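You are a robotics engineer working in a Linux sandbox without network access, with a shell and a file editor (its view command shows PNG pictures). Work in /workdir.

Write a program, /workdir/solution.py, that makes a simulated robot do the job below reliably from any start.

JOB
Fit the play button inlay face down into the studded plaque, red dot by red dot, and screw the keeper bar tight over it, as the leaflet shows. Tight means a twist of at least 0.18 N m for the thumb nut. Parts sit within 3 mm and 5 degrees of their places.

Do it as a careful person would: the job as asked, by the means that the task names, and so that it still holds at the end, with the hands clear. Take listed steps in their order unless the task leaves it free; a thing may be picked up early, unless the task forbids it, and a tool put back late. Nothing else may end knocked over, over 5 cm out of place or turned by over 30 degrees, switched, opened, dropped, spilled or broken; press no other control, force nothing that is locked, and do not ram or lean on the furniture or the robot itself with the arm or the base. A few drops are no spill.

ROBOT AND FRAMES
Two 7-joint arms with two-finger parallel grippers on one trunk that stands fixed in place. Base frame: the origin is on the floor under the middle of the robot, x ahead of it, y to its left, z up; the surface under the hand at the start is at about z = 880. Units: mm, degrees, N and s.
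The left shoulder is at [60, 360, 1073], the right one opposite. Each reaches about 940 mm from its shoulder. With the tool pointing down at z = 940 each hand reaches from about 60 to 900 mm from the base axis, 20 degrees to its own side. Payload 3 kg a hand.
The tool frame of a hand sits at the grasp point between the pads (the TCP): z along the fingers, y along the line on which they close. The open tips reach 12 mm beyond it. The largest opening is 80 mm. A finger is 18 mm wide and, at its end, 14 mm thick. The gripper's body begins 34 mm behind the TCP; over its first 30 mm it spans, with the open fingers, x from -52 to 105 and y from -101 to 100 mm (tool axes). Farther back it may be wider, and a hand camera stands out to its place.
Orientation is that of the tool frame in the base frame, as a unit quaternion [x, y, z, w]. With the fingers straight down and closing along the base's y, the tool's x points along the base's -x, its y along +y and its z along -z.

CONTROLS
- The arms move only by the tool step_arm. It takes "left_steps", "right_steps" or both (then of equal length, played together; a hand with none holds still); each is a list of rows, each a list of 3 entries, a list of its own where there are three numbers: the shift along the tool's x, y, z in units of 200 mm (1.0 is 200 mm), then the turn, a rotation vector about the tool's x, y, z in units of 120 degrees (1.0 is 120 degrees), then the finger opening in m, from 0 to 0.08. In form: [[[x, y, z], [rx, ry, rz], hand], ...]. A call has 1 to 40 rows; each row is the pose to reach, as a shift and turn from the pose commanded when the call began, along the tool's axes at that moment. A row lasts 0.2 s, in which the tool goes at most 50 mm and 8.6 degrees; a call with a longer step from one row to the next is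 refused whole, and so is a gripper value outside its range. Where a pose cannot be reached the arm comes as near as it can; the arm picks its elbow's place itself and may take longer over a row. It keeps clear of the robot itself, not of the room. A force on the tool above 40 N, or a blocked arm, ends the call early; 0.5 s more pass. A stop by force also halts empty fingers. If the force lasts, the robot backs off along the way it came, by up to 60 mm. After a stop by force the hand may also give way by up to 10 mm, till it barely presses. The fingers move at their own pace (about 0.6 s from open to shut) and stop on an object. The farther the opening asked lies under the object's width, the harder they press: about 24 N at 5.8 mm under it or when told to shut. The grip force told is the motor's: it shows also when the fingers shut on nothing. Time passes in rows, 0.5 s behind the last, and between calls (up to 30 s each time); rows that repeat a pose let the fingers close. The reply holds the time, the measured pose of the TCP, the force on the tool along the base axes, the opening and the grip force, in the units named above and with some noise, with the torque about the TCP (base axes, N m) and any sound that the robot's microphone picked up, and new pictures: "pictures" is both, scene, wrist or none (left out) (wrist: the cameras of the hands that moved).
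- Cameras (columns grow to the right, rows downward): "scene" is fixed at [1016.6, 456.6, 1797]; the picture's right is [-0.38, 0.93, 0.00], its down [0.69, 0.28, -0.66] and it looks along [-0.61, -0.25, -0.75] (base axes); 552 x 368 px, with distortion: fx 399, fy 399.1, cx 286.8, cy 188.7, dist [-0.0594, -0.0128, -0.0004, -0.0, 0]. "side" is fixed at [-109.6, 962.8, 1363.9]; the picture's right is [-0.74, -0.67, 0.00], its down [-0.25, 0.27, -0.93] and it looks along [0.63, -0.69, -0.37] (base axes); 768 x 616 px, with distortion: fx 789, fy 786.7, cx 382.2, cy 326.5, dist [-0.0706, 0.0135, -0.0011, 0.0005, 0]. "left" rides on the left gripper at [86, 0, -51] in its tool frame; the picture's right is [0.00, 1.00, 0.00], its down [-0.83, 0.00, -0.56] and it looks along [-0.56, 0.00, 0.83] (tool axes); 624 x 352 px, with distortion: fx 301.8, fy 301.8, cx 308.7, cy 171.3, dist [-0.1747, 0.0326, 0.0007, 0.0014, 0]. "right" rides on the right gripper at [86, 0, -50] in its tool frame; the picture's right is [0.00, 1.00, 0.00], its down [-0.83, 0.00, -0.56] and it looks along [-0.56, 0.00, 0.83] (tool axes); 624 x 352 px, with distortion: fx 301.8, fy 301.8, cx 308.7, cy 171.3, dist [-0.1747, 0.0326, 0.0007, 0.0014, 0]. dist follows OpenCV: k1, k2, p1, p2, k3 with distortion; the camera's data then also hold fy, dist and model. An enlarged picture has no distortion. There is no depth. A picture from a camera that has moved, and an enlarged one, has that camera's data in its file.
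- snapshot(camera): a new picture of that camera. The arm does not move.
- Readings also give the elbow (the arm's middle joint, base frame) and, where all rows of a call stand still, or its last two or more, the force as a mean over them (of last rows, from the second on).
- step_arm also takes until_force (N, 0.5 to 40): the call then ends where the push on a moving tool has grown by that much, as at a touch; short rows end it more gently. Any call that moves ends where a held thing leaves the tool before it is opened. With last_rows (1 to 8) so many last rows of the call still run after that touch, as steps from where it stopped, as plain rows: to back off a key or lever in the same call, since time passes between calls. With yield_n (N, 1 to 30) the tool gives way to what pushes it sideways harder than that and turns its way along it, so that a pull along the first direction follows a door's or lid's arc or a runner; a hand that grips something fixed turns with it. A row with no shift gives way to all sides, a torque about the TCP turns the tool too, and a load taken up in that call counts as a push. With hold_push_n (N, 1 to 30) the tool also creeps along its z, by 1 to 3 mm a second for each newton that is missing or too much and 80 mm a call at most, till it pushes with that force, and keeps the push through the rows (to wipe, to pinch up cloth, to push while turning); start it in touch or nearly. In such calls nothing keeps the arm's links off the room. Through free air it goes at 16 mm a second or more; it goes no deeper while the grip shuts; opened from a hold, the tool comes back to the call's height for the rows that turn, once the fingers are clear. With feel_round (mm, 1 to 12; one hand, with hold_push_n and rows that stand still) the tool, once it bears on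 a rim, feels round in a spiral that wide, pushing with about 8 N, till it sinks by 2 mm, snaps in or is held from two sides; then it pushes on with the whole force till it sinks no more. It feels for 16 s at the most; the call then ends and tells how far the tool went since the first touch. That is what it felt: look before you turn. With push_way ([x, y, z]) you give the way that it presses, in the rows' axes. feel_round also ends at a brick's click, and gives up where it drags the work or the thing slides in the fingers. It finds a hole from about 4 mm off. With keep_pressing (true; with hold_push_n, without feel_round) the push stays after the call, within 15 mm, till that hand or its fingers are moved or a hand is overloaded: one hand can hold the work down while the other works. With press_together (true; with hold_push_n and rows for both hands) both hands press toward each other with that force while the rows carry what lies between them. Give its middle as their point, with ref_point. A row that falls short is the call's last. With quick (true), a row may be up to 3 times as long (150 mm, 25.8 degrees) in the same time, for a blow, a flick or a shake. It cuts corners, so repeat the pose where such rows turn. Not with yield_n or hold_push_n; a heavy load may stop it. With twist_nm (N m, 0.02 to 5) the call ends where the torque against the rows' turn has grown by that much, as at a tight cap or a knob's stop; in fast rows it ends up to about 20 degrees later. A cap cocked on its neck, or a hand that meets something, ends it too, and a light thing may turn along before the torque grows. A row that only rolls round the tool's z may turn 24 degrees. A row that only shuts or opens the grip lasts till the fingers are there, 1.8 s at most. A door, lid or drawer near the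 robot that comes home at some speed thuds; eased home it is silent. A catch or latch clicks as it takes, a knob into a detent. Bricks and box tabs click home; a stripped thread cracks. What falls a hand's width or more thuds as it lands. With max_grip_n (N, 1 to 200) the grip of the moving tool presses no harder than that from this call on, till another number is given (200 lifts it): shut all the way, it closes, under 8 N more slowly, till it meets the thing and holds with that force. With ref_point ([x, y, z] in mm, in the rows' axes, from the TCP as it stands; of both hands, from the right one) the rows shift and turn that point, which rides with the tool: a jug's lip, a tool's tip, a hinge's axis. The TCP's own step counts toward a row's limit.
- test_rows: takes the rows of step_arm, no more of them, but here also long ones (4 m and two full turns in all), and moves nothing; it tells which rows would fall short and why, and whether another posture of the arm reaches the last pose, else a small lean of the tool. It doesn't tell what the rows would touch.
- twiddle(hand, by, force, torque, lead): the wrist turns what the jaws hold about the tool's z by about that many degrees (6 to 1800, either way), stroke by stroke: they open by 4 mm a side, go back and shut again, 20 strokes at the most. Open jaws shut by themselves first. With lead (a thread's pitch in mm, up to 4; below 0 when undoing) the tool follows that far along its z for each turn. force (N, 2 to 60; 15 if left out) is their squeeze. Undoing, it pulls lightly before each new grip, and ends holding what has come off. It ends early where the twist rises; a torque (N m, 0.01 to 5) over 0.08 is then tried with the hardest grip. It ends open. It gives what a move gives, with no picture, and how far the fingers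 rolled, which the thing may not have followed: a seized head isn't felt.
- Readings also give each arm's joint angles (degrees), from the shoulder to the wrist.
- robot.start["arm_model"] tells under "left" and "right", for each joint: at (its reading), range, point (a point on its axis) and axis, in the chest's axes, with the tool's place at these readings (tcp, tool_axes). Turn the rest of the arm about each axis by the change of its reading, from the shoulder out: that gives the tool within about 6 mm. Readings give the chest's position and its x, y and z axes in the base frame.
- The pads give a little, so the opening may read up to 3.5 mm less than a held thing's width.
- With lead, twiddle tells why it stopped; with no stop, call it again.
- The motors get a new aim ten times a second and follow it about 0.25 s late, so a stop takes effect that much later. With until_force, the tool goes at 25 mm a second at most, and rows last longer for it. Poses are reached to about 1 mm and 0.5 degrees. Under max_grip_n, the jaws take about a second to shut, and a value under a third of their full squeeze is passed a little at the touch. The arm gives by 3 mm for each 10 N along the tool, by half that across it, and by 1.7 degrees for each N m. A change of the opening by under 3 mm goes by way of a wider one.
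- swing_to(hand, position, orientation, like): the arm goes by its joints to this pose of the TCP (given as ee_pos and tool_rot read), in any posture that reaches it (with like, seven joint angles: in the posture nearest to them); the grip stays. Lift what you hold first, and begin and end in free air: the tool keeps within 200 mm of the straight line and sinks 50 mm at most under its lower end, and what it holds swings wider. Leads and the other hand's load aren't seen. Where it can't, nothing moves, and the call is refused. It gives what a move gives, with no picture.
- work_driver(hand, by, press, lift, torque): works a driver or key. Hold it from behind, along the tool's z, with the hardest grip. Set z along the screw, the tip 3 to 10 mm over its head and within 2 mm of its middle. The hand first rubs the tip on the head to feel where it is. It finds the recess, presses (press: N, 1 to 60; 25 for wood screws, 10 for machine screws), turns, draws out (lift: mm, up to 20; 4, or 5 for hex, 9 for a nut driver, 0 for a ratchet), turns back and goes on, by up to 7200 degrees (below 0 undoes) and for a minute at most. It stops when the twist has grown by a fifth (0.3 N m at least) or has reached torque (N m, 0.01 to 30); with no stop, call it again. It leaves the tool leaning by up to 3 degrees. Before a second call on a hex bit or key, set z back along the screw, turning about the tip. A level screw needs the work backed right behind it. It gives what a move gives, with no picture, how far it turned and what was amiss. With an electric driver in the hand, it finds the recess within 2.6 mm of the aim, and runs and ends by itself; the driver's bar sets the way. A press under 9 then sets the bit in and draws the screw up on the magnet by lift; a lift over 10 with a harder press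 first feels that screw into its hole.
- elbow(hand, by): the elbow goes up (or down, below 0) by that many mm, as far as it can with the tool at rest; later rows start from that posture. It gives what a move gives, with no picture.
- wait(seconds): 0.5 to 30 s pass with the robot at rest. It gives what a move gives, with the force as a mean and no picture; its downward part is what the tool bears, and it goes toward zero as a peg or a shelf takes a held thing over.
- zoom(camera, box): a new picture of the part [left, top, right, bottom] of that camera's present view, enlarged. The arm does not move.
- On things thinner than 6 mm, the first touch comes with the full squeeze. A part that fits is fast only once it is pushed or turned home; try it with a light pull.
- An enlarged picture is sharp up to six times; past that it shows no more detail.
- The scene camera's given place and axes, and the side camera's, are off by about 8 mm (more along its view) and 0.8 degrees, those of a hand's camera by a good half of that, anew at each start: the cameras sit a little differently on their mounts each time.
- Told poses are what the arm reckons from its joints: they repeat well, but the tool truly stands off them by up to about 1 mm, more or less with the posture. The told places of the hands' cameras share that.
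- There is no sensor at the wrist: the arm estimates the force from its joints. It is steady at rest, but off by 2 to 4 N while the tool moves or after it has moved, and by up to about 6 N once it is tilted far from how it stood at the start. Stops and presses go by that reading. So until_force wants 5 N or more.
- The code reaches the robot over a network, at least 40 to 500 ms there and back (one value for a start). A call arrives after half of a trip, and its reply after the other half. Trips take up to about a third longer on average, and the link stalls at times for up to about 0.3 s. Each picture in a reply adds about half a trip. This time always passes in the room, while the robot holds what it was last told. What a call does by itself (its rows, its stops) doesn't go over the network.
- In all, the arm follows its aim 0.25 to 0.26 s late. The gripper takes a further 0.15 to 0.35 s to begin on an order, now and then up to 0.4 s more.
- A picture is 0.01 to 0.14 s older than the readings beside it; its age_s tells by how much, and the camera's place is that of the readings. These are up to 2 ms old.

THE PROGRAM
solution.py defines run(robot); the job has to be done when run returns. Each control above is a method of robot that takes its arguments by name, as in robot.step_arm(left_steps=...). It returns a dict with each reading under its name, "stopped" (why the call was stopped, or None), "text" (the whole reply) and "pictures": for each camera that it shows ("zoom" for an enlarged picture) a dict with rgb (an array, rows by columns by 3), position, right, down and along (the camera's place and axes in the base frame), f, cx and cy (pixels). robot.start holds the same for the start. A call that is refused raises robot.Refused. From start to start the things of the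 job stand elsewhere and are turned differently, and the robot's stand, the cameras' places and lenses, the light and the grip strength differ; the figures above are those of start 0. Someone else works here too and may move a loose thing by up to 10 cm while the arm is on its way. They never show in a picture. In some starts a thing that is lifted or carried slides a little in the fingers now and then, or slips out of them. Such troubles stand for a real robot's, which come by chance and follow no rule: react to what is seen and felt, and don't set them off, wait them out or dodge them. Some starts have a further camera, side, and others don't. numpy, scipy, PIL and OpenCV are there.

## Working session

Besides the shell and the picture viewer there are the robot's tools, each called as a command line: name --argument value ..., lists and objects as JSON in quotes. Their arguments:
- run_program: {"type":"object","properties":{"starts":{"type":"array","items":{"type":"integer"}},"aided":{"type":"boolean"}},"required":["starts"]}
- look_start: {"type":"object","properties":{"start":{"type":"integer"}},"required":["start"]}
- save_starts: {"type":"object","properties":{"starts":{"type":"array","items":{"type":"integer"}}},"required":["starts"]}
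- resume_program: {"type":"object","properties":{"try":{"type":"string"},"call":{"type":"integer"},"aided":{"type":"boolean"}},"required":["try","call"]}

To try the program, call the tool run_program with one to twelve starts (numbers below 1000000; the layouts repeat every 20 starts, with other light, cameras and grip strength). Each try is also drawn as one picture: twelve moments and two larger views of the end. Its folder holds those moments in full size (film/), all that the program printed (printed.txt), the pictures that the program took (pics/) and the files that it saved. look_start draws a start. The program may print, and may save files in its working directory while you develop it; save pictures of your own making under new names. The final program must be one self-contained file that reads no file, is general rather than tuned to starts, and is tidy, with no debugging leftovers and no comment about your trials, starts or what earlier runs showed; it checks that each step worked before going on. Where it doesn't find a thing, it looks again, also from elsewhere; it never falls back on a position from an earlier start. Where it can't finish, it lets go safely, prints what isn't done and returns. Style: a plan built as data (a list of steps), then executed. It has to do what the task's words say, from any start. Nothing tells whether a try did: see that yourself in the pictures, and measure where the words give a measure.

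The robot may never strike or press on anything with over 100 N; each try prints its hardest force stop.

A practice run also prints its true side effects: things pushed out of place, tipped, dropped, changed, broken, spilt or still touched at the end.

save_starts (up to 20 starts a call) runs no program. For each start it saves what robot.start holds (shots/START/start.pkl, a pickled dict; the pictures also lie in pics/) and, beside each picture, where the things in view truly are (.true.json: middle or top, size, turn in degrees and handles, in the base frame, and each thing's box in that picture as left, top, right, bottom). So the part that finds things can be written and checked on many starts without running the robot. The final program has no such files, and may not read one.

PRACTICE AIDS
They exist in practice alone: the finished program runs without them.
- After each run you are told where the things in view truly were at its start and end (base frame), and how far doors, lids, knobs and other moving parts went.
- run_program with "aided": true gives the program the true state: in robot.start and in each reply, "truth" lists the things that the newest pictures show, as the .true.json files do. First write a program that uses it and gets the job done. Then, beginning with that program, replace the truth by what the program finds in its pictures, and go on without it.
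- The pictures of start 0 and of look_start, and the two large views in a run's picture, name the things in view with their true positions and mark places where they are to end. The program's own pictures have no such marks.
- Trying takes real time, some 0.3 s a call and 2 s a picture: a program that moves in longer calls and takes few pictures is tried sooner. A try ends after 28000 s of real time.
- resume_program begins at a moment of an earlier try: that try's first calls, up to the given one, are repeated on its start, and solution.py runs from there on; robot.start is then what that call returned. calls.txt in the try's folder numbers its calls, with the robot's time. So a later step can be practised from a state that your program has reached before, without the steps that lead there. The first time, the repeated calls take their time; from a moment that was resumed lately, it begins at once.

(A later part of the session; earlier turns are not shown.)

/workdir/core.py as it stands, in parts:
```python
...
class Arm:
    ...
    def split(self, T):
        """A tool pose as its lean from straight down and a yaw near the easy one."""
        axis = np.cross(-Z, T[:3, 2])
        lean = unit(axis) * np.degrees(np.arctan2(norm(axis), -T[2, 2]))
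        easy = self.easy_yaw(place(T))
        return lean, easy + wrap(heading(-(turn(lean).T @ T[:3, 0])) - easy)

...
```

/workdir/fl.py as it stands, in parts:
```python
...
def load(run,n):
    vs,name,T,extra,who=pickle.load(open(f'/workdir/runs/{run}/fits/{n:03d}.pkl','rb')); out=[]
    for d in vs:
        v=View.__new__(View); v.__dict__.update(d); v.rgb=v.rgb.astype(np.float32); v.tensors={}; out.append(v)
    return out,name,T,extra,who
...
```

run_program --starts '[207,208,212,213,215,216,217,219,200,204,221,230]'

```text
start 207: the program ran to its end; ended at 547 s after 330 calls; force stops 0; side effects: none; picture: runs/024_start207/film.png
truly, at the start (base frame, mm): play button inlay middle [655.0, 145.0, 908.0], turned -90.0 degrees; keeper bar middle [694.0, -184.0, 899.0], turned 10.0 degrees; thumb nut middle [603.0, -333.0, 886.0], turned -147.0 degrees; thumb nut middle [535.0, -273.0, 890.0], turned 91.0 degrees; studded plaque middle [655.0, -30.0, 918.0], turned -90.0 degrees; button kit board middle [655.0, -30.0, 892.0], turned -90.0 degrees; mixing cup middle [825.0, 65.0, 908.0], turned -90.0 degrees; resin mould middle [840.0, 225.0, 888.0], turned -90.0 degrees; play button leaflet middle [659.0, 461.0, 1013.0], turned -88.0 degrees; glue gun switch middle [993.0, 115.0, 1001.0], slid to 0.0 (shut 0.0, open 8.0); lid middle [1000.0, 235.0, 1008.0], turned -80.0 degrees; paint pyramid middle [726.0, -480.0, 903.0], turned -91.0 degrees; hot glue gun middle [974.0, 115.0, 949.0], turned 180.0 degrees; glue gun trigger middle [979.0, 115.0, 935.0], slid to -0.0 (shut 0.0, open 10.0)
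truly, at the end (base frame, mm): play button inlay middle [680.0, -30.0, 910.0], turned -91.0 degrees; keeper bar middle [679.0, -30.0, 920.0], turned 89.0 degrees; thumb nut middle [681.0, 27.0, 931.0], turned -136.0 degrees; thumb nut middle [679.0, -87.0, 931.0], turned 178.0 degrees; play button leaflet middle [665.0, 466.0, 1013.0], turned -86.0 degrees; paint pyramid middle [726.0, -480.0, 903.0], turned -91.0 degrees
truly, parts that move: glue gun switch slides from 0 (shut) to 8 (open) mm: 0 at the start, 0 to 0 on the way, 0 at the end; glue gun trigger slides from 0 (shut) to 10 (open) mm: -0 at the start, -0 to -0 on the way, -0 at the end
done: find the plaque
done: measure it with the right camera
done: measure it with the left camera
done: fit the inlay into the pocket
done: lay the keeper bar over the studs
done: put a nut on the right stud
done: run the right nut down
done: put a nut on the left stud
the nut bears 0.40 N m
done: tighten the left nut
the nut bears 0.21 N m
done: tighten the right nut
the nut bears 0.28 N m
done: go over the left nut again
the nut bears 0.46 N m
done: go over the right nut again
the inlay sits 1.0 mm and 0.6 degrees from its place
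the keeper bar sits 1.6 mm and 1.1 degrees from its place
the thumb nut sits 0.7 mm and 0.1 degrees from its place
the thumb nut sits 1.2 mm and 0.2 degrees from its place
done: check the work

start 208: the program ran to its end; ended at 649 s after 387 calls; force stops 0; side effects: none; picture: runs/024_start208/film.png
truly, at the start (base frame, mm): play button inlay middle [605.0, 145.0, 908.0], turned -90.0 degrees; keeper bar middle [654.0, -258.0, 899.0], turned -94.0 degrees; thumb nut middle [729.0, -242.0, 886.0], turned -74.0 degrees; thumb nut middle [549.0, -333.0, 886.0], turned 48.0 degrees; paint pyramid middle [676.0, -480.0, 903.0], turned -91.0 degrees; studded plaque middle [605.0, -30.0, 918.0], turned -90.0 degrees; button kit board middle [605.0, -30.0, 892.0], turned -90.0 degrees; painted plaque middle [739.0, -523.0, 936.0], turned -90.0 degrees; mixing cup middle [775.0, 65.0, 908.0], turned -90.0 degrees; paint pyramid middle [693.0, -585.0, 903.0], turned -79.0 degrees; paint pyramid middle [798.0, -470.0, 903.0], turned -52.0 degrees; resin mould middle [790.0, 225.0, 888.0], turned -90.0 degrees; glue gun switch middle [943.0, 115.0, 1001.0], slid to 0.0 (shut 0.0, open 8.0); hot glue gun middle [924.0, 115.0, 949.0], turned 180.0 degrees; paint pyramid middle [817.0, -584.0, 903.0], turned -82.0 degrees; glue gun trigger middle [929.0, 115.0, 935.0], slid to -0.0 (shut 0.0, open 10.0)
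truly, at the end (base frame, mm): play button inlay middle [630.0, -31.0, 910.0], turned -91.0 degrees; keeper bar middle [629.0, -31.0, 920.0], turned -91.0 degrees; thumb nut middle [629.0, -88.0, 931.0], turned 16.0 degrees; thumb nut middle [631.0, 26.0, 931.0], turned 75.0 degrees; play button leaflet middle [633.0, 521.0, 1013.0], turned -93.0 degrees; paint pyramid middle [676.0, -480.0, 903.0], turned -91.0 degrees; painted plaque middle [739.0, -523.0, 936.0], turned -90.0 degrees; paint pyramid middle [693.0, -585.0, 903.0], turned -79.0 degrees
truly, parts that move: glue gun switch slides from 0 (shut) to 8 (open) mm: 0 at the start, 0 to 0 on the way, 0 at the end; glue gun trigger slides from 0 (shut) to 10 (open) mm: -0 at the start, -0 to -0 on the way, -0 at the end
done: find the plaque
done: measure it with the right camera
done: measure it with the left camera
done: fit the inlay into the pocket
done: lay the keeper bar over the studs
done: put a nut on the right stud
done: run the right nut down
done: put a nut on the left stud
the nut bears 0.24 N m
done: tighten the left nut
the nut bears 0.21 N m
done: tighten the right nut
the nut bears 0.21 N m
done: go over the left nut again
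the nut bears 0.26 N m
done: go over the right nut again
the inlay sits 0.7 mm and 0.5 degrees from its place
the keeper bar sits 1.3 mm and 1.0 degrees from its place
the thumb nut sits 0.6 mm and 0.2 degrees from its place
the thumb nut sits 0.9 mm and 0.1 degrees from its place
done: check the work

start 212: the program ran to its end; ended at 590 s after 371 calls; force stops 0; side effects: none; picture: runs/024_start212/film.png
truly, at the start (base frame, mm): play button inlay middle [605.0, 195.0, 908.0], turned -90.0 degrees; keeper bar middle [668.0, -197.0, 899.0], turned -159.0 degrees; thumb nut middle [708.0, -99.0, 901.0], turned 104.0 degrees; thumb nut middle [485.0, -200.0, 890.0], turned 92.0 degrees; mixing cup middle [775.0, 115.0, 908.0], turned -90.0 degrees; resin mould middle [790.0, 275.0, 888.0], turned -90.0 degrees; studded plaque middle [605.0, 20.0, 918.0], turned -90.0 degrees; lid middle [950.0, 285.0, 1008.0], turned -80.0 degrees; glue gun switch middle [943.0, 165.0, 1001.0], slid to 0.0 (shut 0.0, open 8.0); button kit board middle [605.0, 20.0, 892.0], turned -90.0 degrees; play button leaflet middle [608.0, 542.0, 1013.0], turned -88.0 degrees; hot glue gun middle [924.0, 165.0, 949.0], turned 180.0 degrees; glue gun trigger middle [929.0, 165.0, 935.0], slid to -0.0 (shut 0.0, open 10.0); paint pyramid middle [676.0, -430.0, 903.0], turned -91.0 degrees; resin bottle middle [950.0, 285.0, 946.0], turned -80.0 degrees; painted plaque middle [739.0, -473.0, 936.0], turned -90.0 degrees
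truly, at the end (base frame, mm): play button inlay middle [630.0, 20.0, 910.0], turned -91.0 degrees; keeper bar middle [629.0, 21.0, 920.0], turned 89.0 degrees; thumb nut middle [629.0, -37.0, 931.0], turned -162.0 degrees; thumb nut middle [631.0, 77.0, 931.0], turned 30.0 degrees; play button leaflet middle [608.0, 542.0, 1013.0], turned -88.0 degrees; paint pyramid middle [676.0, -430.0, 903.0], turned -91.0 degrees; painted plaque middle [739.0, -473.0, 936.0], turned -90.0 degrees; paint pyramid middle [693.0, -535.0, 903.0], turned -79.0 degrees
truly, parts that move: glue gun switch slides from 0 (shut) to 8 (open) mm: 0 at the start, 0 to 0 on the way, 0 at the end; glue gun trigger slides from 0 (shut) to 10 (open) mm: -0 at the start, -0 to -0 on the way, -0 at the end
done: find the plaque
done: measure it with the right camera
done: measure it with the left camera
done: fit the inlay into the pocket
done: lay the keeper bar over the studs
the thumb nut is no longer where it was; trying again
done: put a nut on the right stud
done: run the right nut down
done: put a nut on the left stud
the nut bears 0.30 N m
done: tighten the left nut
the nut bears 0.27 N m
done: tighten the right nut
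the nut bears 0.30 N m
done: go over the left nut again
the nut bears 0.38 N m
done: go over the right nut again
the inlay sits 0.4 mm and 0.6 degrees from its place
the keeper bar sits 1.4 mm and 1.0 degrees from its place
the thumb nut sits 0.5 mm and 0.1 degrees from its place
the thumb nut sits 0.7 mm and 0.5 degrees from its place
done: check the work

start 213: the program ran to its end; ended at 634 s after 338 calls; force stops 0; side effects: none; picture: runs/024_start213/film.png
truly, at the start (base frame, mm): play button inlay middle [505.0, 145.0, 908.0], turned -90.0 degrees; keeper bar middle [505.0, -165.0, 899.0], turned 0.0 degrees; thumb nut middle [416.0, -261.0, 901.0], turned -45.0 degrees; thumb nut middle [571.0, -309.0, 886.0], turned -23.0 degrees; paint pyramid middle [576.0, -480.0, 903.0], turned -91.0 degrees; painted plaque middle [639.0, -523.0, 936.0], turned -90.0 degrees; mixing cup middle [675.0, 65.0, 908.0], turned -90.0 degrees; paint pyramid middle [698.0, -470.0, 903.0], turned -52.0 degrees; studded plaque middle [505.0, -30.0, 918.0], turned -90.0 degrees; glue gun switch middle [843.0, 115.0, 1001.0], slid to 0.0 (shut 0.0, open 8.0); resin mould middle [690.0, 225.0, 888.0], turned -90.0 degrees; paint pyramid middle [593.0, -585.0, 903.0], turned -79.0 degrees; button kit board middle [505.0, -30.0, 892.0], turned -90.0 degrees; lid middle [850.0, 235.0, 1008.0], turned -80.0 degrees; hot glue gun middle [824.0, 115.0, 949.0], turned 180.0 degrees; glue gun trigger middle [829.0, 115.0, 935.0], slid to -0.0 (shut 0.0, open 10.0)
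truly, at the end (base frame, mm): play button inlay middle [530.0, -31.0, 910.0], turned -91.0 degrees; keeper bar middle [529.0, -31.0, 920.0], turned 89.0 degrees; thumb nut middle [531.0, 26.0, 931.0], turned -29.0 degrees; thumb nut middle [529.0, -88.0, 931.0], turned 160.0 degrees; play button leaflet middle [501.0, 502.0, 1013.0], turned -92.0 degrees; painted plaque middle [639.0, -523.0, 936.0], turned -90.0 degrees; paint pyramid middle [576.0, -480.0, 903.0], turned -91.0 degrees; lid middle [685.0, 535.0, 936.0], turned -90.0 degrees; paint pyramid middle [593.0, -585.0, 903.0], turned -79.0 degrees; paint pyramid middle [698.0, -470.0, 903.0], turned -52.0 degrees; glitter jar middle [685.0, 535.0, 909.0], turned -90.0 degrees
truly, parts that move: glue gun switch slides from 0 (shut) to 8 (open) mm: 0 at the start, 0 to 0 on the way, 0 at the end; glue gun trigger slides from 0 (shut) to 10 (open) mm: -0 at the start, -0 to -0 on the way, -0 at the end
done: find the plaque
done: measure it with the right camera
done: measure it with the left camera
the inlay left the fingers; trying again
done: fit the inlay into the pocket
done: lay the keeper bar over the studs
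done: put a nut on the right stud
done: run the right nut down
done: put a nut on the left stud
the nut bears 0.39 N m
done: tighten the left nut
the nut bears 0.23 N m
done: tighten the right nut
the nut bears 0.31 N m
done: go over the left nut again
the nut bears 0.38 N m
done: go over the right nut again
the inlay sits 1.2 mm and 1.1 degrees from its place
the keeper bar sits 1.4 mm and 0.9 degrees from its place
the thumb nut sits 0.2 mm and 0.3 degrees from its place
the thumb nut sits 0.5 mm and 0.2 degrees from its place
done: check the work

start 215: the program ran to its end; ended at 538 s after 337 calls; force stops 0; side effects: none; picture: runs/024_start215/film.png
truly, at the start (base frame, mm): play button inlay middle [605.0, 245.0, 908.0], turned -90.0 degrees; keeper bar middle [553.0, -119.0, 899.0], turned -115.0 degrees; thumb nut middle [595.0, 174.0, 901.0], turned 96.0 degrees; thumb nut middle [660.0, -43.0, 901.0], turned 157.0 degrees; studded plaque middle [605.0, 70.0, 918.0], turned -90.0 degrees; button kit board middle [605.0, 70.0, 892.0], turned -90.0 degrees; play button leaflet middle [609.0, 607.0, 1013.0], turned -91.0 degrees; paint pyramid middle [676.0, -380.0, 903.0], turned -91.0 degrees; painted plaque middle [739.0, -423.0, 936.0], turned -90.0 degrees; paint pyramid middle [798.0, -370.0, 903.0], turned -52.0 degrees; cork mat middle [850.0, -25.0, 882.0], turned -89.0 degrees; resin mould middle [790.0, 325.0, 888.0], turned -90.0 degrees; paint pyramid middle [693.0, -485.0, 903.0], turned -79.0 degrees; mixing cup middle [775.0, 165.0, 908.0], turned -90.0 degrees
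truly, at the end (base frame, mm): play button inlay middle [629.0, 70.0, 910.0], turned -91.0 degrees; keeper bar middle [629.0, 71.0, 920.0], turned -91.0 degrees; thumb nut middle [631.0, 127.0, 931.0], turned -37.0 degrees; thumb nut middle [629.0, 13.0, 931.0], turned 157.0 degrees; play button leaflet middle [609.0, 607.0, 1013.0], turned -91.0 degrees; paint pyramid middle [676.0, -380.0, 903.0], turned -91.0 degrees; painted plaque middle [739.0, -423.0, 936.0], turned -90.0 degrees; paint pyramid middle [693.0, -485.0, 903.0], turned -79.0 degrees
truly, parts that move: glue gun switch slides from 0 (shut) to 8 (open) mm: 0 at the start, 0 to 0 on the way, 0 at the end; glue gun trigger slides from 0 (shut) to 10 (open) mm: -0 at the start, -0 to -0 on the way, -0 at the end
done: find the plaque
done: measure it with the right camera
done: measure it with the left camera
the inlay left the fingers; trying again
done: fit the inlay into the pocket
the keeper bar is no longer where it was; trying again
done: lay the keeper bar over the studs
done: put a nut on the right stud
done: run the right nut down
done: put a nut on the left stud
the nut bears 0.25 N m
done: tighten the left nut
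the nut bears 0.27 N m
done: tighten the right nut
the nut bears 0.34 N m
done: go over the left nut again
the nut bears 0.39 N m
done: go over the right nut again
the inlay sits 1.5 mm and 0.9 degrees from its place
the keeper bar sits 1.3 mm and 0.8 degrees from its place
the thumb nut sits 0.4 mm and 0.7 degrees from its place
the thumb nut sits 0.8 mm and 0.3 degrees from its place
done: check the work

start 216: the program ran to its end; ended at 589 s after 363 calls; force stops 0; side effects: none; picture: runs/024_start216/film.png
truly, at the start (base frame, mm): play button inlay middle [605.0, 95.0, 908.0], turned -90.0 degrees; keeper bar middle [637.0, -274.0, 899.0], turned -170.0 degrees; thumb nut middle [503.0, -305.0, 901.0], turned -136.0 degrees; thumb nut middle [624.0, -350.0, 890.0], turned 140.0 degrees; paint pyramid middle [676.0, -530.0, 903.0], turned -91.0 degrees; studded plaque middle [605.0, -80.0, 918.0], turned -90.0 degrees; painted plaque middle [739.0, -573.0, 936.0], turned -90.0 degrees; button kit board middle [605.0, -80.0, 892.0], turned -90.0 degrees; paint pyramid middle [797.0, -520.0, 903.0], turned -52.0 degrees; paint pyramid middle [693.0, -635.0, 903.0], turned -79.0 degrees
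truly, at the end (base frame, mm): play button inlay middle [630.0, -81.0, 910.0], turned -91.0 degrees; keeper bar middle [629.0, -81.0, 920.0], turned -91.0 degrees; thumb nut middle [629.0, -138.0, 931.0], turned 45.0 degrees; thumb nut middle [631.0, -24.0, 931.0], turned 142.0 degrees; play button leaflet middle [620.0, 441.0, 1013.0], turned -86.0 degrees; paint pyramid middle [676.0, -530.0, 903.0], turned -91.0 degrees; painted plaque middle [739.0, -573.0, 936.0], turned -90.0 degrees; lid middle [785.0, 485.0, 936.0], turned -90.0 degrees
truly, parts that move: glue gun switch slides from 0 (shut) to 8 (open) mm: 0 at the start, 0 to 0 on the way, 0 at the end; glue gun trigger slides from 0 (shut) to 10 (open) mm: -0 at the start, -0 to -0 on the way, -0 at the end
done: find the plaque
done: measure it with the right camera
done: measure it with the left camera
done: fit the inlay into the pocket
done: lay the keeper bar over the studs
done: put a nut on the right stud
done: run the right nut down
done: put a nut on the left stud
the nut bears 0.33 N m
done: tighten the left nut
the nut bears 0.36 N m
done: tighten the right nut
the nut bears 0.29 N m
done: go over the left nut again
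the nut bears 0.38 N m
done: go over the right nut again
the inlay sits 1.2 mm and 1.2 degrees from its place
the keeper bar sits 1.4 mm and 1.1 degrees from its place
the thumb nut sits 0.2 mm and 0.3 degrees from its place
the thumb nut sits 0.5 mm and 0.4 degrees from its place
done: check the work

start 217: the program ran to its end; ended at 571 s after 359 calls; force stops 0; side effects: none; picture: runs/024_start217/film.png
truly, at the start (base frame, mm): play button inlay middle [555.0, 95.0, 908.0], turned -90.0 degrees; keeper bar middle [595.0, -254.0, 899.0], turned -128.0 degrees; thumb nut middle [511.0, -331.0, 901.0], turned 66.0 degrees; thumb nut middle [475.0, -282.0, 901.0], turned -28.0 degrees; studded plaque middle [555.0, -80.0, 918.0], turned -90.0 degrees; mixing cup middle [725.0, 15.0, 908.0], turned -90.0 degrees; button kit board middle [555.0, -80.0, 892.0], turned -90.0 degrees; paint pyramid middle [626.0, -530.0, 903.0], turned -91.0 degrees; painted plaque middle [689.0, -573.0, 936.0], turned -90.0 degrees; glue gun switch middle [893.0, 65.0, 1001.0], slid to 0.0 (shut 0.0, open 8.0); resin mould middle [740.0, 175.0, 888.0], turned -90.0 degrees; hot glue gun middle [874.0, 65.0, 949.0], turned 180.0 degrees; glue gun trigger middle [879.0, 65.0, 935.0], slid to -0.0 (shut 0.0, open 10.0); paint pyramid middle [748.0, -520.0, 903.0], turned -52.0 degrees; lid middle [900.0, 185.0, 1008.0], turned -80.0 degrees; paint pyramid middle [643.0, -635.0, 903.0], turned -79.0 degrees
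truly, at the end (base frame, mm): play button inlay middle [580.0, -81.0, 910.0], turned -91.0 degrees; keeper bar middle [579.0, -81.0, 920.0], turned -91.0 degrees; thumb nut middle [581.0, -23.0, 931.0], turned -69.0 degrees; thumb nut middle [580.0, -137.0, 931.0], turned 124.0 degrees; play button leaflet middle [535.0, 431.0, 1013.0], turned -90.0 degrees; paint pyramid middle [626.0, -530.0, 903.0], turned -91.0 degrees; painted plaque middle [689.0, -573.0, 936.0], turned -90.0 degrees; lid middle [735.0, 485.0, 936.0], turned -90.0 degrees; glitter jar middle [735.0, 485.0, 909.0], turned -90.0 degrees; paint pyramid middle [643.0, -635.0, 903.0], turned -79.0 degrees
truly, parts that move: glue gun switch slides from 0 (shut) to 8 (open) mm: 0 at the start, 0 to 0 on the way, 0 at the end; glue gun trigger slides from 0 (shut) to 10 (open) mm: -0 at the start, -0 to -0 on the way, -0 at the end
done: find the plaque
done: measure it with the right camera
done: measure it with the left camera
done: fit the inlay into the pocket
the keeper bar is no longer where it was; trying again
done: lay the keeper bar over the studs
done: put a nut on the right stud
done: run the right nut down
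the thumb nut left the fingers; trying again
done: put a nut on the left stud
the nut bears 0.22 N m
done: tighten the left nut
the nut bears 0.24 N m
done: tighten the right nut
the nut bears 0.26 N m
done: go over the left nut again
the nut bears 0.23 N m
done: go over the right nut again
the inlay sits 1.2 mm and 1.3 degrees from its place
the keeper bar sits 1.2 mm and 0.8 degrees from its place
the thumb nut sits 0.1 mm and 0.3 degrees from its place
the thumb nut sits 0.9 mm and 0.3 degrees from its place
done: check the work

start 219: the program ran to its end; ended at 542 s after 343 calls; force stops 0; side effects: none; picture: runs/024_start219/film.png
truly, at the start (base frame, mm): play button inlay middle [605.0, 145.0, 908.0], turned -90.0 degrees; keeper bar middle [640.0, -227.0, 899.0], turned -22.0 degrees; thumb nut middle [527.0, -211.0, 901.0], turned -152.0 degrees; thumb nut middle [646.0, -317.0, 886.0], turned 124.0 degrees; studded plaque middle [605.0, -30.0, 918.0], turned -90.0 degrees; paint pyramid middle [676.0, -480.0, 903.0], turned -91.0 degrees; button kit board middle [605.0, -30.0, 892.0], turned -90.0 degrees; painted plaque middle [739.0, -523.0, 936.0], turned -90.0 degrees; paint pyramid middle [693.0, -585.0, 903.0], turned -79.0 degrees; paint pyramid middle [797.0, -470.0, 903.0], turned -52.0 degrees
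truly, at the end (base frame, mm): play button inlay middle [631.0, -31.0, 910.0], turned -91.0 degrees; keeper bar middle [630.0, -31.0, 920.0], turned 89.0 degrees; thumb nut middle [630.0, -87.0, 931.0], turned -3.0 degrees; thumb nut middle [631.0, 27.0, 931.0], turned 158.0 degrees; play button leaflet middle [593.0, 488.0, 1013.0], turned -91.0 degrees; paint pyramid middle [676.0, -480.0, 903.0], turned -91.0 degrees; painted plaque middle [739.0, -523.0, 936.0], turned -90.0 degrees; paint pyramid middle [693.0, -585.0, 903.0], turned -79.0 degrees
truly, parts that move: glue gun switch slides from 0 (shut) to 8 (open) mm: 0 at the start, 0 to 0 on the way, 0 at the end; glue gun trigger slides from 0 (shut) to 10 (open) mm: -0 at the start, -0 to -0 on the way, -0 at the end
done: find the plaque
done: measure it with the right camera
done: measure it with the left camera
done: fit the inlay into the pocket
done: lay the keeper bar over the studs
done: put a nut on the right stud
done: run the right nut down
done: put a nut on the left stud
the nut bears 0.21 N m
done: tighten the left nut
the nut bears 0.25 N m
done: tighten the right nut
the nut bears 0.26 N m
done: go over the left nut again
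the nut bears 0.22 N m
done: go over the right nut again
the inlay sits 0.6 mm and 0.7 degrees from its place
the keeper bar sits 1.4 mm and 0.7 degrees from its place
the thumb nut sits 0.6 mm and 0.4 degrees from its place
the thumb nut sits 0.9 mm and 0.8 degrees from its place
done: check the work

start 200: the program ran to its end; ended at 515 s after 290 calls; force stops 0; side effects: none; picture: runs/024_start200/film.png
truly, at the start (base frame, mm): play button inlay middle [555.0, 195.0, 908.0], turned -90.0 degrees; keeper bar middle [568.0, -96.0, 899.0], turned 179.0 degrees; thumb nut middle [555.0, -236.0, 901.0], turned 50.0 degrees; thumb nut middle [462.0, -227.0, 901.0], turned -152.0 degrees; mixing cup middle [725.0, 115.0, 908.0], turned -90.0 degrees; studded plaque middle [555.0, 20.0, 918.0], turned -90.0 degrees; painted plaque middle [689.0, -473.0, 936.0], turned -90.0 degrees; paint pyramid middle [626.0, -430.0, 903.0], turned -91.0 degrees; button kit board middle [555.0, 20.0, 892.0], turned -90.0 degrees; resin mould middle [740.0, 275.0, 888.0], turned -90.0 degrees; glue gun switch middle [893.0, 165.0, 1001.0], slid to 0.0 (shut 0.0, open 8.0); paint pyramid middle [643.0, -535.0, 903.0], turned -79.0 degrees; paint pyramid middle [748.0, -420.0, 903.0], turned -52.0 degrees; hot glue gun middle [874.0, 165.0, 949.0], turned 180.0 degrees; glue gun trigger middle [879.0, 165.0, 935.0], slid to -0.0 (shut 0.0, open 10.0); lid middle [900.0, 285.0, 1008.0], turned -80.0 degrees
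truly, at the end (base frame, mm): play button inlay middle [580.0, 20.0, 910.0], turned -91.0 degrees; keeper bar middle [579.0, 19.0, 920.0], turned -91.0 degrees; thumb nut middle [579.0, -38.0, 931.0], turned -146.0 degrees; thumb nut middle [581.0, 76.0, 931.0], turned -138.0 degrees; play button leaflet middle [563.0, 560.0, 1013.0], turned -85.0 degrees; paint pyramid middle [626.0, -430.0, 903.0], turned -91.0 degrees; painted plaque middle [689.0, -473.0, 936.0], turned -90.0 degrees; paint pyramid middle [643.0, -535.0, 903.0], turned -79.0 degrees; paint pyramid middle [748.0, -420.0, 903.0], turned -52.0 degrees; lid middle [735.0, 585.0, 936.0], turned -90.0 degrees
truly, parts that move: glue gun switch slides from 0 (shut) to 8 (open) mm: 0 at the start, 0 to 0 on the way, 0 at the end; glue gun trigger slides from 0 (shut) to 10 (open) mm: -0 at the start, -0 to -0 on the way, -0 at the end
done: find the plaque
done: measure it with the right camera
done: measure it with the left camera
done: fit the inlay into the pocket
done: lay the keeper bar over the studs
done: put a nut on the right stud
done: run the right nut down
done: put a nut on the left stud
the nut bears 0.35 N m
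done: tighten the left nut
the nut bears 0.43 N m
done: tighten the right nut
the nut bears 0.24 N m
done: go over the left nut again
the nut bears 0.21 N m
done: go over the right nut again
the inlay sits 1.1 mm and 1.1 degrees from its place
the keeper bar sits 1.5 mm and 1.0 degrees from its place
the thumb nut sits 0.5 mm and 0.1 degrees from its place
the thumb nut sits 0.8 mm and 0.1 degrees from its place
done: check the work

start 204: the program ran to its end; ended at 995 s after 521 calls; force stops 0; side effects: none; picture: runs/024_start204/film.png
truly, at the start (base frame, mm): play button inlay middle [555.0, 195.0, 908.0], turned -90.0 degrees; keeper bar middle [639.0, -191.0, 899.0], turned -117.0 degrees; thumb nut middle [435.0, -130.0, 890.0], turned -30.0 degrees; thumb nut middle [625.0, 125.0, 901.0], turned 58.0 degrees; paint pyramid middle [626.0, -430.0, 903.0], turned -91.0 degrees; painted plaque middle [689.0, -473.0, 936.0], turned -90.0 degrees; paint pyramid middle [747.0, -420.0, 903.0], turned -52.0 degrees; cork mat middle [800.0, -75.0, 882.0], turned -89.0 degrees; studded plaque middle [555.0, 20.0, 918.0], turned -90.0 degrees; button kit board middle [555.0, 20.0, 892.0], turned -90.0 degrees; mixing cup middle [725.0, 115.0, 908.0], turned -90.0 degrees; resin mould middle [740.0, 275.0, 888.0], turned -90.0 degrees; glue gun switch middle [893.0, 165.0, 1001.0], slid to 0.0 (shut 0.0, open 8.0); paint pyramid middle [767.0, -534.0, 903.0], turned -82.0 degrees; lid middle [900.0, 285.0, 1008.0], turned -80.0 degrees; play button leaflet middle [541.0, 552.0, 1013.0], turned -92.0 degrees
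truly, at the end (base frame, mm): play button inlay middle [581.0, 18.0, 910.0], turned -91.0 degrees; keeper bar middle [580.0, 19.0, 920.0], turned -91.0 degrees; thumb nut middle [582.0, 76.0, 931.0], turned -107.0 degrees; thumb nut middle [580.0, -38.0, 931.0], turned 87.0 degrees; play button leaflet middle [541.0, 552.0, 1013.0], turned -92.0 degrees; painted plaque middle [689.0, -473.0, 936.0], turned -90.0 degrees; paint pyramid middle [626.0, -430.0, 903.0], turned -91.0 degrees; paint pyramid middle [643.0, -535.0, 903.0], turned -79.0 degrees; paint pyramid middle [747.0, -420.0, 903.0], turned -52.0 degrees; lid middle [735.0, 585.0, 936.0], turned -90.0 degrees
truly, parts that move: glue gun switch slides from 0 (shut) to 8 (open) mm: 0 at the start, 0 to 0 on the way, 0 at the end; glue gun trigger slides from 0 (shut) to 10 (open) mm: -0 at the start, -0 to -0 on the way, -0 at the end
done: find the plaque
done: measure it with the right camera
done: measure it with the left camera
done: fit the inlay into the pocket
done: lay the keeper bar over the studs
the thumb nut left the fingers; trying again
done: put a nut on the right stud
done: run the right nut down
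done: put a nut on the left stud
the nut bears 0.22 N m
done: tighten the left nut
the nut bears 0.24 N m
done: tighten the right nut
the nut bears 0.24 N m
done: go over the left nut again
the nut bears 0.34 N m
done: go over the right nut again
the inlay sits 0.7 mm and 0.5 degrees from its place
the keeper bar sits 1.4 mm and 0.6 degrees from its place
the thumb nut sits 0.8 mm and 0.1 degrees from its place
the thumb nut sits 0.7 mm and 0.3 degrees from its place
done: check the work

start 221: the program ran to its end; ended at 737 s after 447 calls; force stops 0; side effects: none; picture: runs/024_start221/film.png
truly, at the start (base frame, mm): play button inlay middle [505.0, 195.0, 908.0], turned -90.0 degrees; keeper bar middle [379.0, -141.0, 890.0], turned 89.0 degrees; thumb nut middle [625.0, -231.0, 890.0], turned 174.0 degrees; thumb nut middle [498.0, -167.0, 901.0], turned -173.0 degrees; lid middle [850.0, 285.0, 1008.0], turned -80.0 degrees; glue gun switch middle [843.0, 165.0, 1001.0], slid to 0.0 (shut 0.0, open 8.0); mixing cup middle [675.0, 115.0, 908.0], turned -90.0 degrees; resin mould middle [690.0, 275.0, 888.0], turned -90.0 degrees; hot glue gun middle [824.0, 165.0, 949.0], turned 180.0 degrees; glue gun trigger middle [829.0, 165.0, 935.0], slid to -0.0 (shut 0.0, open 10.0); paint pyramid middle [576.0, -430.0, 903.0], turned -91.0 degrees; resin bottle middle [850.0, 285.0, 946.0], turned -80.0 degrees; painted plaque middle [639.0, -473.0, 936.0], turned -90.0 degrees; studded plaque middle [505.0, 20.0, 918.0], turned -90.0 degrees; paint pyramid middle [698.0, -420.0, 903.0], turned -52.0 degrees; button kit board middle [505.0, 20.0, 892.0], turned -90.0 degrees
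truly, at the end (base frame, mm): play button inlay middle [529.0, 19.0, 910.0], turned -91.0 degrees; keeper bar middle [528.0, 19.0, 920.0], turned 89.0 degrees; thumb nut middle [530.0, 77.0, 931.0], turned 131.0 degrees; thumb nut middle [529.0, -37.0, 931.0], turned -8.0 degrees; play button leaflet middle [531.0, 588.0, 1013.0], turned -85.0 degrees; painted plaque middle [639.0, -473.0, 936.0], turned -90.0 degrees; paint pyramid middle [576.0, -430.0, 903.0], turned -91.0 degrees; paint pyramid middle [593.0, -535.0, 903.0], turned -79.0 degrees; paint pyramid middle [698.0, -420.0, 903.0], turned -52.0 degrees; lid middle [685.0, 585.0, 936.0], turned -90.0 degrees; resin mould middle [690.0, 275.0, 888.0], turned -90.0 degrees; glitter jar middle [685.0, 585.0, 909.0], turned -90.0 degrees; paint pyramid middle [717.0, -534.0, 903.0], turned -82.0 degrees
truly, parts that move: glue gun switch slides from 0 (shut) to 8 (open) mm: 0 at the start, 0 to 0 on the way, 0 at the end; glue gun trigger slides from 0 (shut) to 10 (open) mm: -0 at the start, -0 to -0 on the way, -0 at the end; curing start key slides from 0 (shut) to 2 (open) mm: -0 at the start, -0 to -0 on the way, -0 at the end; curing drawer slides from 0 (shut) to 118 (open) mm: 0 at the start, 0 to 0 on the way, 0 at the end
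done: find the plaque
done: measure it with the right camera
done: measure it with the left camera
done: fit the inlay into the pocket
the fingers met something beside the keeper bar; trying again
done: lay the keeper bar over the studs
done: put a nut on the right stud
done: run the right nut down
done: put a nut on the left stud
the nut bears 0.21 N m
done: tighten the left nut
the nut bears 0.37 N m
done: tighten the right nut
the nut bears 0.33 N m
done: go over the left nut again
the nut bears 0.43 N m
done: go over the right nut again
the inlay sits 0.4 mm and 0.7 degrees from its place
the keeper bar sits 1.4 mm and 0.8 degrees from its place
the thumb nut sits 0.4 mm and 0.0 degrees from its place
the thumb nut sits 1.9 mm and 0.8 degrees from its place
done: check the work

start 230: the program ran to its end; ended at 521 s after 300 calls; force stops 0; side effects: none; picture: runs/024_start230/film.png
truly, at the start (base frame, mm): play button inlay middle [455.0, 245.0, 908.0], turned -90.0 degrees; keeper bar middle [354.0, -112.0, 899.0], turned -98.0 degrees; thumb nut middle [580.0, 48.0, 887.0], turned 56.0 degrees; thumb nut middle [468.0, -151.0, 901.0], turned 137.0 degrees; resin mould middle [640.0, 325.0, 888.0], turned -90.0 degrees; lid middle [800.0, 335.0, 1008.0], turned -80.0 degrees; mixing cup middle [625.0, 165.0, 908.0], turned -90.0 degrees; glue gun switch middle [793.0, 215.0, 1001.0], slid to 0.0 (shut 0.0, open 8.0); hot glue gun middle [774.0, 215.0, 949.0], turned 180.0 degrees; glue gun trigger middle [779.0, 215.0, 935.0], slid to -0.0 (shut 0.0, open 10.0); resin bottle middle [800.0, 335.0, 946.0], turned -80.0 degrees; studded plaque middle [455.0, 70.0, 918.0], turned -90.0 degrees; button kit board middle [455.0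, 70.0, 892.0], turned -90.0 degrees; painted plaque middle [589.0, -423.0, 936.0], turned -90.0 degrees; paint pyramid middle [648.0, -370.0, 903.0], turned -52.0 degrees; play button leaflet middle [450.0, 622.0, 1013.0], turned -94.0 degrees
truly, at the end (base frame, mm): play button inlay middle [480.0, 70.0, 910.0], turned -91.0 degrees; keeper bar middle [480.0, 71.0, 920.0], turned -91.0 degrees; thumb nut middle [481.0, 128.0, 931.0], turned -13.0 degrees; thumb nut middle [481.0, 14.0, 931.0], turned -73.0 degrees; painted plaque middle [589.0, -423.0, 936.0], turned -90.0 degrees; paint pyramid middle [526.0, -380.0, 903.0], turned -91.0 degrees; paint pyramid middle [543.0, -485.0, 903.0], turned -79.0 degrees; play button leaflet middle [450.0, 622.0, 1013.0], turned -94.0 degrees; paint pyramid middle [648.0, -370.0, 903.0], turned -52.0 degrees; paint pyramid middle [667.0, -484.0, 903.0], turned -82.0 degrees; lid middle [800.0, 335.0, 1008.0], turned -80.0 degrees; resin mould middle [640.0, 325.0, 888.0], turned -90.0 degrees; lid middle [635.0, 635.0, 936.0], turned -90.0 degrees; glue gun switch middle [793.0, 215.0, 1001.0], slid to 0.0 (shut 0.0, open 8.0); mixing cup middle [625.0, 165.0, 908.0], turned -90.0 degrees; glitter jar middle [635.0, 635.0, 909.0], turned -90.0 degrees
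truly, parts that move: glue gun switch slides from 0 (shut) to 8 (open) mm: 0 at the start, 0 to 0 on the way, 0 at the end; glue gun trigger slides from 0 (shut) to 10 (open) mm: -0 at the start, -0 to -0 on the way, -0 at the end
done: find the plaque
done: measure it with the right camera
done: measure it with the left camera
done: fit the inlay into the pocket
done: lay the keeper bar over the studs
done: put a nut on the right stud
done: run the right nut down
done: put a nut on the left stud
the nut bears 0.21 N m
done: tighten the left nut
the nut bears 0.31 N m
done: tighten the right nut
the nut bears 0.32 N m
done: go over the left nut again
the nut bears 0.28 N m
done: go over the right nut again
the inlay sits 0.9 mm and 0.4 degrees from its place
the keeper bar sits 1.1 mm and 0.7 degrees from its place
the thumb nut sits 0.3 mm and 0.7 degrees from its place
the thumb nut sits 0.5 mm and 0.4 degrees from its place
done: check the work
```

View /workdir/runs/024_start207/film.png

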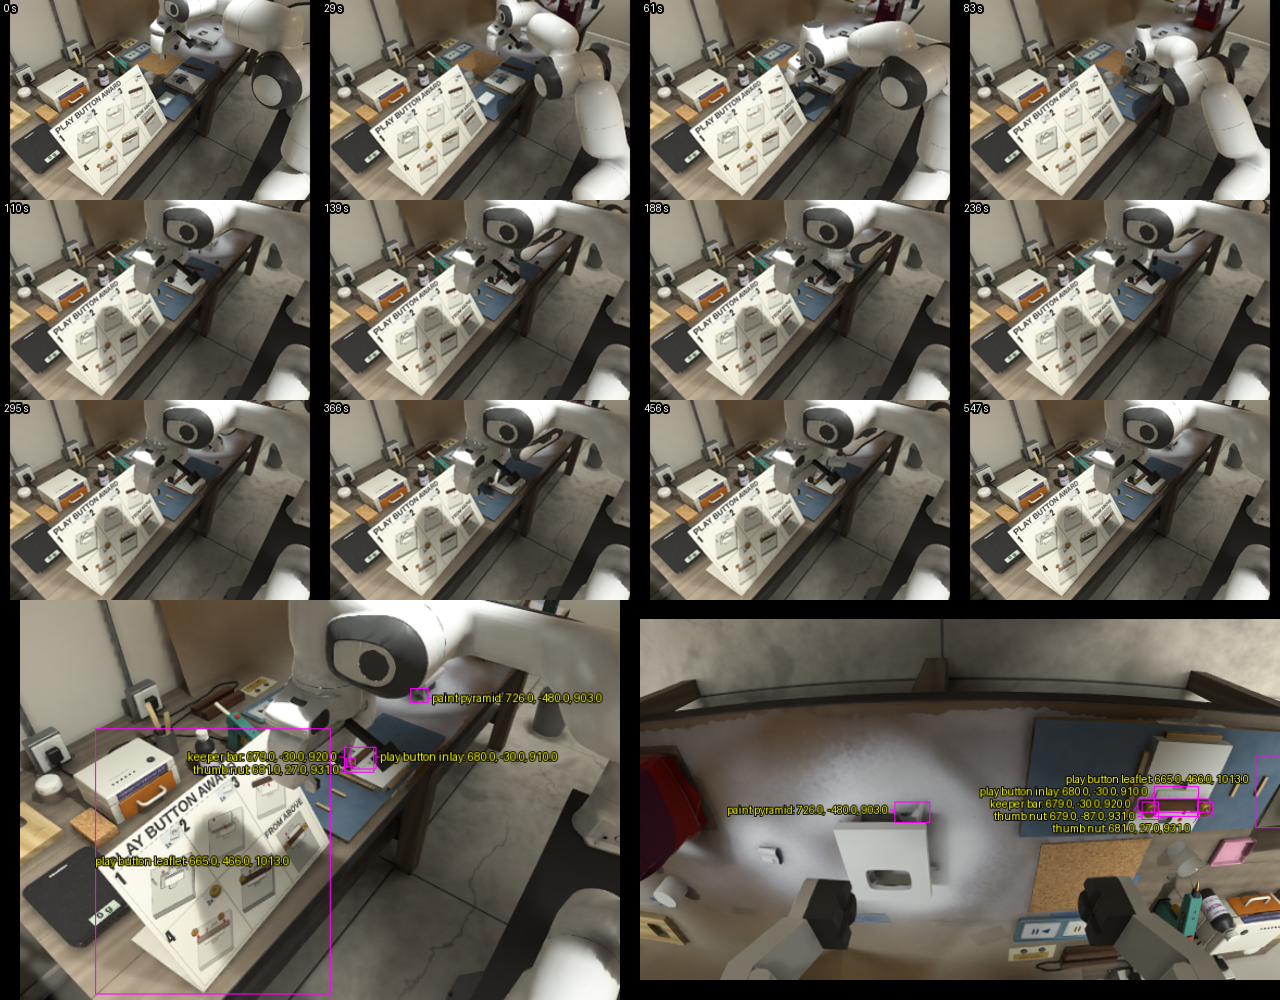

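```bash
cd /workdir; cp core.py good_024.py; ls runs/024_start207 runs/024_start207/film; ls runs/024_start207/pics | head -40; head -c 2500 runs/024_start207/calls.txt; cat LL; cat lg.py | head -60
```

```text
runs/024_start207:
calls.txt
film
film.png
pics
printed.txt
solution.py

runs/024_start207/film:
00_0s.png
01_29s.png
02_61s.png
03_83s.png
04_110s.png
05_139s.png
06_188s.png
07_236s.png
08_295s.png
09_366s.png
10_456s.png
11_547s.png
000_left.json
000_left.png
000_right.json
000_right.png
000_scene.json
000_scene.png
000_side.json
000_side.png
003_right.json
003_right.png
006_zoom.json
006_zoom.png
008_zoom.json
008_zoom.png
011_zoom.json
011_zoom.png
018_zoom.json
018_zoom.png
020_zoom.json
020_zoom.png
023_zoom.json
023_zoom.png
026_left.json
026_left.png
029_zoom.json
029_zoom.png
032_zoom.json
032_zoom.png
036_zoom.json
036_zoom.png
040_zoom.json
040_zoom.png
044_zoom.json
044_zoom.png
047_zoom.json
047_zoom.png
048_zoom.json
048_zoom.png
056_zoom.json
056_zoom.png
1 2.4 s step_arm
2 4.8 s step_arm
3 5.0 s snapshot
4 8.3 s step_arm
5 8.4 s zoom
6 10.4 s step_arm
7 10.5 s zoom
8 14.3 s step_arm
9 14.4 s zoom
10 21.9 s step_arm
11 24.3 s step_arm
12 26.7 s step_arm
13 29.1 s step_arm
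14 29.3 s zoom
15 31.2 s step_arm
16 31.3 s zoom
17 35.1 s step_arm
18 35.2 s zoom
19 42.6 s step_arm
20 42.8 s snapshot
21 50.1 s step_arm
22 50.2 s zoom
23 61.0 s step_arm
24 61.2 s zoom
25 66.1 s step_arm
26 68.5 s step_arm
27 68.7 s zoom
28 70.0 s step_arm
29 72.1 s step_arm
30 72.3 s zoom
31 74.5 s step_arm
32 75.7 s step_arm
33 77.0 s step_arm
34 77.1 s zoom
35 79.9 s step_arm
36 80.1 s zoom
37 80.7 s zoom
38 82.5 s step_arm
39 85.8 s step_arm
40 88.7 s step_arm
41 90.7 s step_arm
42 91.8 s step_arm
43 91.9 s zoom
44 92.2 s zoom
45 95.8 s step_arm
46 98.2 s step_arm
47 100.6 s step_arm
48 102.6 s step_arm
49 102.7 s snapshot
50 109.6 s step_arm
51 109.7 s zoom
52 111.8 s step_arm
53 112.0 s zoom
54 117.3 s step_arm
55 120.2 s step_arm
56 120.4 s zoom
57 121.7 s step_arm
58 123.7 s step_arm
59 123.9 s zoom
60 125.4 s step_arm
61 126.7 s step_arm
62 128.0 s step_arm
63 128.1 s zoom
64 131.9 s step_arm
65 132.0 s zoom
66 132.5 s zoom
67 133.8 s step_arm
68 139.2 s step_arm
69 140.8 s step_arm
70 141.8 s step_arm
71 142.9 s step_arm
72 143.1 s zoom
73 143.3 s zoom
74 147.3 s step_arm
75 147.5 s snapshot
76 150.6 s step_arm
77 150.8 s zoom
78 152.3 s step_arm
79 152.5 s zoom
80 156.7 s step_arm
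81 159.6 s step_arm
82 159.8 s zoom
83 161.2 s step_arm
84 164.1 s step_arm
85 164.2 s zoom
86 165.9 s step_arm
87 167.2 s step_arm
88 168.6 s step_arm
89 168.8 s zoom
90 172.8 s step_arm
91 174.2 s step_arm
92 176.8 s step_arm
93 178.1 s step_arm
94 179.1 s step_arm
95 180.4 s step_arm
96 180.6 s zoom
97 182.1 s step_arm
98 182.2 s zoom
99 186.1 s step_arm
100 188.1 s step_arm
101 188.3 s zoom
102 189.8 s step_arm
103 191.8 s step_arm
104 192.0 s zoom
105 193.6 s step_arm
106 194.8 s step_arm
107 196.1 s step_arm
108 196.2 s zoom
109 198.5 s step_arm
110 198.6 s zoom
111 199.2 s zoom
112 200.6 s step_arm
113 202.5 s step_arm
114 203.9 s step_arm
115 205.0 s step_arm
116 205.2 s zoom
117 205.7 s zoom
118 207.1 s step_arm
119 209.1 s step_arm
120 212.0 s step_arm
121 213.4 s step_arm
122 215.1 s step_arm
123 216.2 s step_arm
124 217.2 s step_arm
125 217.4 s zoom
126 217.7 s zoom
127 219.1 s step_arm
128 219.2 s zoom
129 219.6 s zoom
130 223.7 s step_arm
131 224.7 s step_arm
132 226.4 s step_arm
133 227.6 s step_arm
134 231.7 s step_arm
135 232.9 s s#!/bin/bash
# LL run from_time to_time : compact log between robot times
./L $1 | awk -v a=$2 -v b=$3 '/^[0-9]+ /{t=$4} t>=a && t<=b' | sed -E "s/\('lay', \[[^]]*910.0\][^)]*\), //; s/\('bar', \[[^]]*92[01].0\][^)]*\), //; s/\.0([],)])/\1/g; s/ F \[[^,]*, [^,]*, ([^]]*)\] Tz [^ ]*/ Fz \1/; s/ j7 -?[0-9]+//; s/thumb //; s/ lag .*//" | awk '/TRUE/{if($0==p)next; p=$0}1' | cut -c1-200
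import pickle,cv2,numpy as np,glob
def load(s,run='008'): return pickle.load(open(f'runs/{run}_start{s}/log.pkl','rb'))
STARTS=[21,24,27,28,29,30,31,34,35]
def mont(ims,cols,out,sc=1,labels=None):
    ims=[cv2.resize(i,None,fx=sc,fy=sc,interpolation=cv2.INTER_AREA if sc<1 else cv2.INTER_CUBIC) if sc!=1 else i for i in ims]
    h=max(i.shape[0] for i in ims); w=max(i.shape[1] for i in ims); rows=(len(ims)+cols-1)//cols
    M=np.zeros((rows*h,cols*w,3),np.uint8)
    for k,i in enumerate(ims):
        if i.ndim==2: i=np.dstack([i]*3)
        M[k//cols*h:k//cols*h+i.shape[0],k%cols*w:k%cols*w+i.shape[1]]=np.clip(i,0,255)
        if labels: cv2.putText(M,str(labels[k]),(k%cols*w+3,k//cols*h+14),0,0.45,(255,255,0),1)
    cv2.imwrite(out,M[...,::-1])
```

```bash
cd /workdir; cat > lf.py <<'E'
import cv2,numpy as np,glob,sys
for d in sys.argv[1:]:
    fs=sorted(glob.glob(d+'/film/*.png'))
    a=cv2.imread(fs[0],0).astype(np.float32); print(d,a.shape)
    h,w=a.shape
    x0,y0=int(.17*w),int(.62*h); t=a[y0:y0+int(.3*h),x0:x0+int(.2*w)]
    for f in fs:
        b=cv2.imread(f,0).astype(np.float32)
        r=cv2.matchTemplate(b,t,cv2.TM_CCOEFF_NORMED); _,m,_,p=cv2.minMaxLoc(r); print(f.split('/')[-1],round(m,2),p[0]-x0,p[1]-y0)
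E
python3 lf.py runs/024_start207
python3 - <<'E'
import json,glob,numpy as np
for f in sorted(glob.glob('/workdir/runs/024_start207/pics/*.json'))[:22]:
    j=json.load(open(f)); print(f.split('/')[-1], np.round(j['position']), np.round(j['along'],2), np.round(j['right'],2))
E
cat shots/7/pics/*side*.true.json 2>/dev/null | python3 -c "
import json,sys
t=json.load(sys.stdin)
print([x for x in (t if isinstance(t,list) else t.get('things',t)) if 'leaflet' in str(x)])"; ls shots
```

```text
runs/024_start207 (400, 640)
00_0s.png 1.0 0 0
01_29s.png 0.99 0 0
02_61s.png 0.99 0 0
03_83s.png 0.95 -3 2
04_110s.png 0.79 -4 2
05_139s.png 0.8 -4 2
06_188s.png 0.79 -4 2
07_236s.png 0.8 -4 2
08_295s.png 0.8 -4 2
09_366s.png 0.8 -4 2
10_456s.png 0.8 -4 2
11_547s.png 0.79 -4 2
000_left.json [ 542.  154. 1241.] [ 0.56  0.   -0.83] [-0.  1.  0.]
000_right.json [ 349. -304. 1211.] [ 0.56  0.   -0.83] [-0.  1.  0.]
000_scene.json [ 180.  800. 1659.] [ 0.43 -0.59 -0.68] [-0.81 -0.59  0.  ]
000_side.json [ 585. -628. 1658.] [-0.15  0.66 -0.74] [0.98 0.22 0.  ]
003_right.json [ 510.  -60. 1356.] [ 0.33  0.   -0.94] [0. 1. 0.]
006_zoom.json [ 581.  -42. 1146.] [ 0.55  0.08 -0.83] [-0.15  0.99  0.  ]
008_zoom.json [ 573.  -81. 1048.] [ 0.69  0.38 -0.61] [-0.48  0.88  0.  ]
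011_zoom.json [ 692.  -66. 1079.] [-0.21  0.39 -0.9 ] [-0.88 -0.48  0.  ]
018_zoom.json [ 587.  -10. 1146.] [ 0.55 -0.12 -0.83] [ 0.21  0.98 -0.  ]
020_zoom.json [ 584.   30. 1048.] [ 0.67 -0.42 -0.61] [0.53 0.85 0.  ]
023_zoom.json [ 701.    5. 1080.] [-0.23 -0.37 -0.9 ] [ 0.85 -0.53 -0.  ]
026_left.json [ 590.  119. 1265.] [ 0.25  0.01 -0.97] [-0.  1.  0.]
029_zoom.json [ 636.  152. 1094.] [ 0.3  -0.08 -0.95] [0.26 0.97 0.  ]
032_zoom.json [ 562.  173. 1070.] [ 0.65 -0.17 -0.74] [ 0.26  0.97 -0.  ]
036_zoom.json [654. 232. 982.] [-0.   -0.56 -0.83] [ 1. -0. -0.]
040_zoom.json [654. 232. 968.] [-0.   -0.56 -0.83] [ 1. -0. -0.]
044_zoom.json [ 654.  232. 1023.] [-0.   -0.56 -0.83] [ 1. -0. -0.]
047_zoom.json [ 679.   56. 1022.] [-0.   -0.56 -0.83] [ 1. -0. -0.]
048_zoom.json [ 679.   57. 1022.] [-0.   -0.56 -0.83] [ 1. -0. -0.]
056_zoom.json [ 679.   57. 1023.] [-0.   -0.56 -0.83] [ 1. -0. -0.]
057_zoom.json [ 679.   57. 1023.] [-0.   -0.56 -0.83] [ 1.  0. -0.]
064_right.json [ 602. -171. 1268.] [ 0.25  0.   -0.97] [-0.  1.  0.]
[]
0
1
10
11
12
13
14
15
16
17
18
19
2
3
4
5
6
7
8
9
```

View /workdir/runs/024_start207/film/02_61s.png

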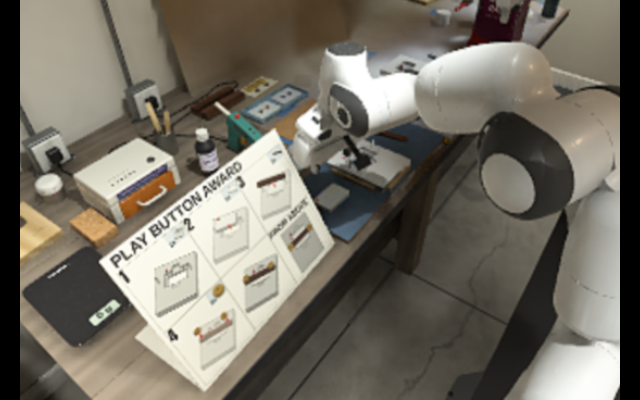

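```bash
cd /workdir; ls shots/7 shots/7/pics; python3 - <<'E'
import json,glob,numpy as np
for s in range(20):
    got={}
    for f in glob.glob(f'/workdir/shots/{s}/pics/*.true.json'):
        t=json.load(open(f))
        for x in (t if isinstance(t,list) else list(t.values())[0]):
            got[x['name']]=x
    if s==7: print(got.get('play button leaflet'), list(got))
    L=got.get('play button leaflet'); P=got.get('studded plaque')
    print(s, P and P.get('middle'), L and {k:v for k,v in L.items() if k not in('name','box')})
E
```

```text
shots/7:
pics
start.pkl

shots/7/pics:
000_left.json
000_left.png
000_left.true.json
000_right.json
000_right.png
000_right.true.json
000_scene.json
000_scene.png
000_scene.true.json
000_side.json
000_side.png
000_side.true.jsonTraceback (most recent call last):
  File "<stdin>", line 6, in <module>
TypeError: 'float' object is not iterable
```

```bash
cd /workdir; python3 - <<'E'
import cv2,numpy as np
d='runs/024_start207/film/'
ims=[cv2.resize(cv2.imread(d+f)[20:300,200:520],None,fx=2,fy=2,interpolation=cv2.INTER_CUBIC) for f in ('02_61s.png','03_83s.png')]
cv2.imwrite('v/lf.png',np.hstack(ims))
E
```

```text
(no output)
```

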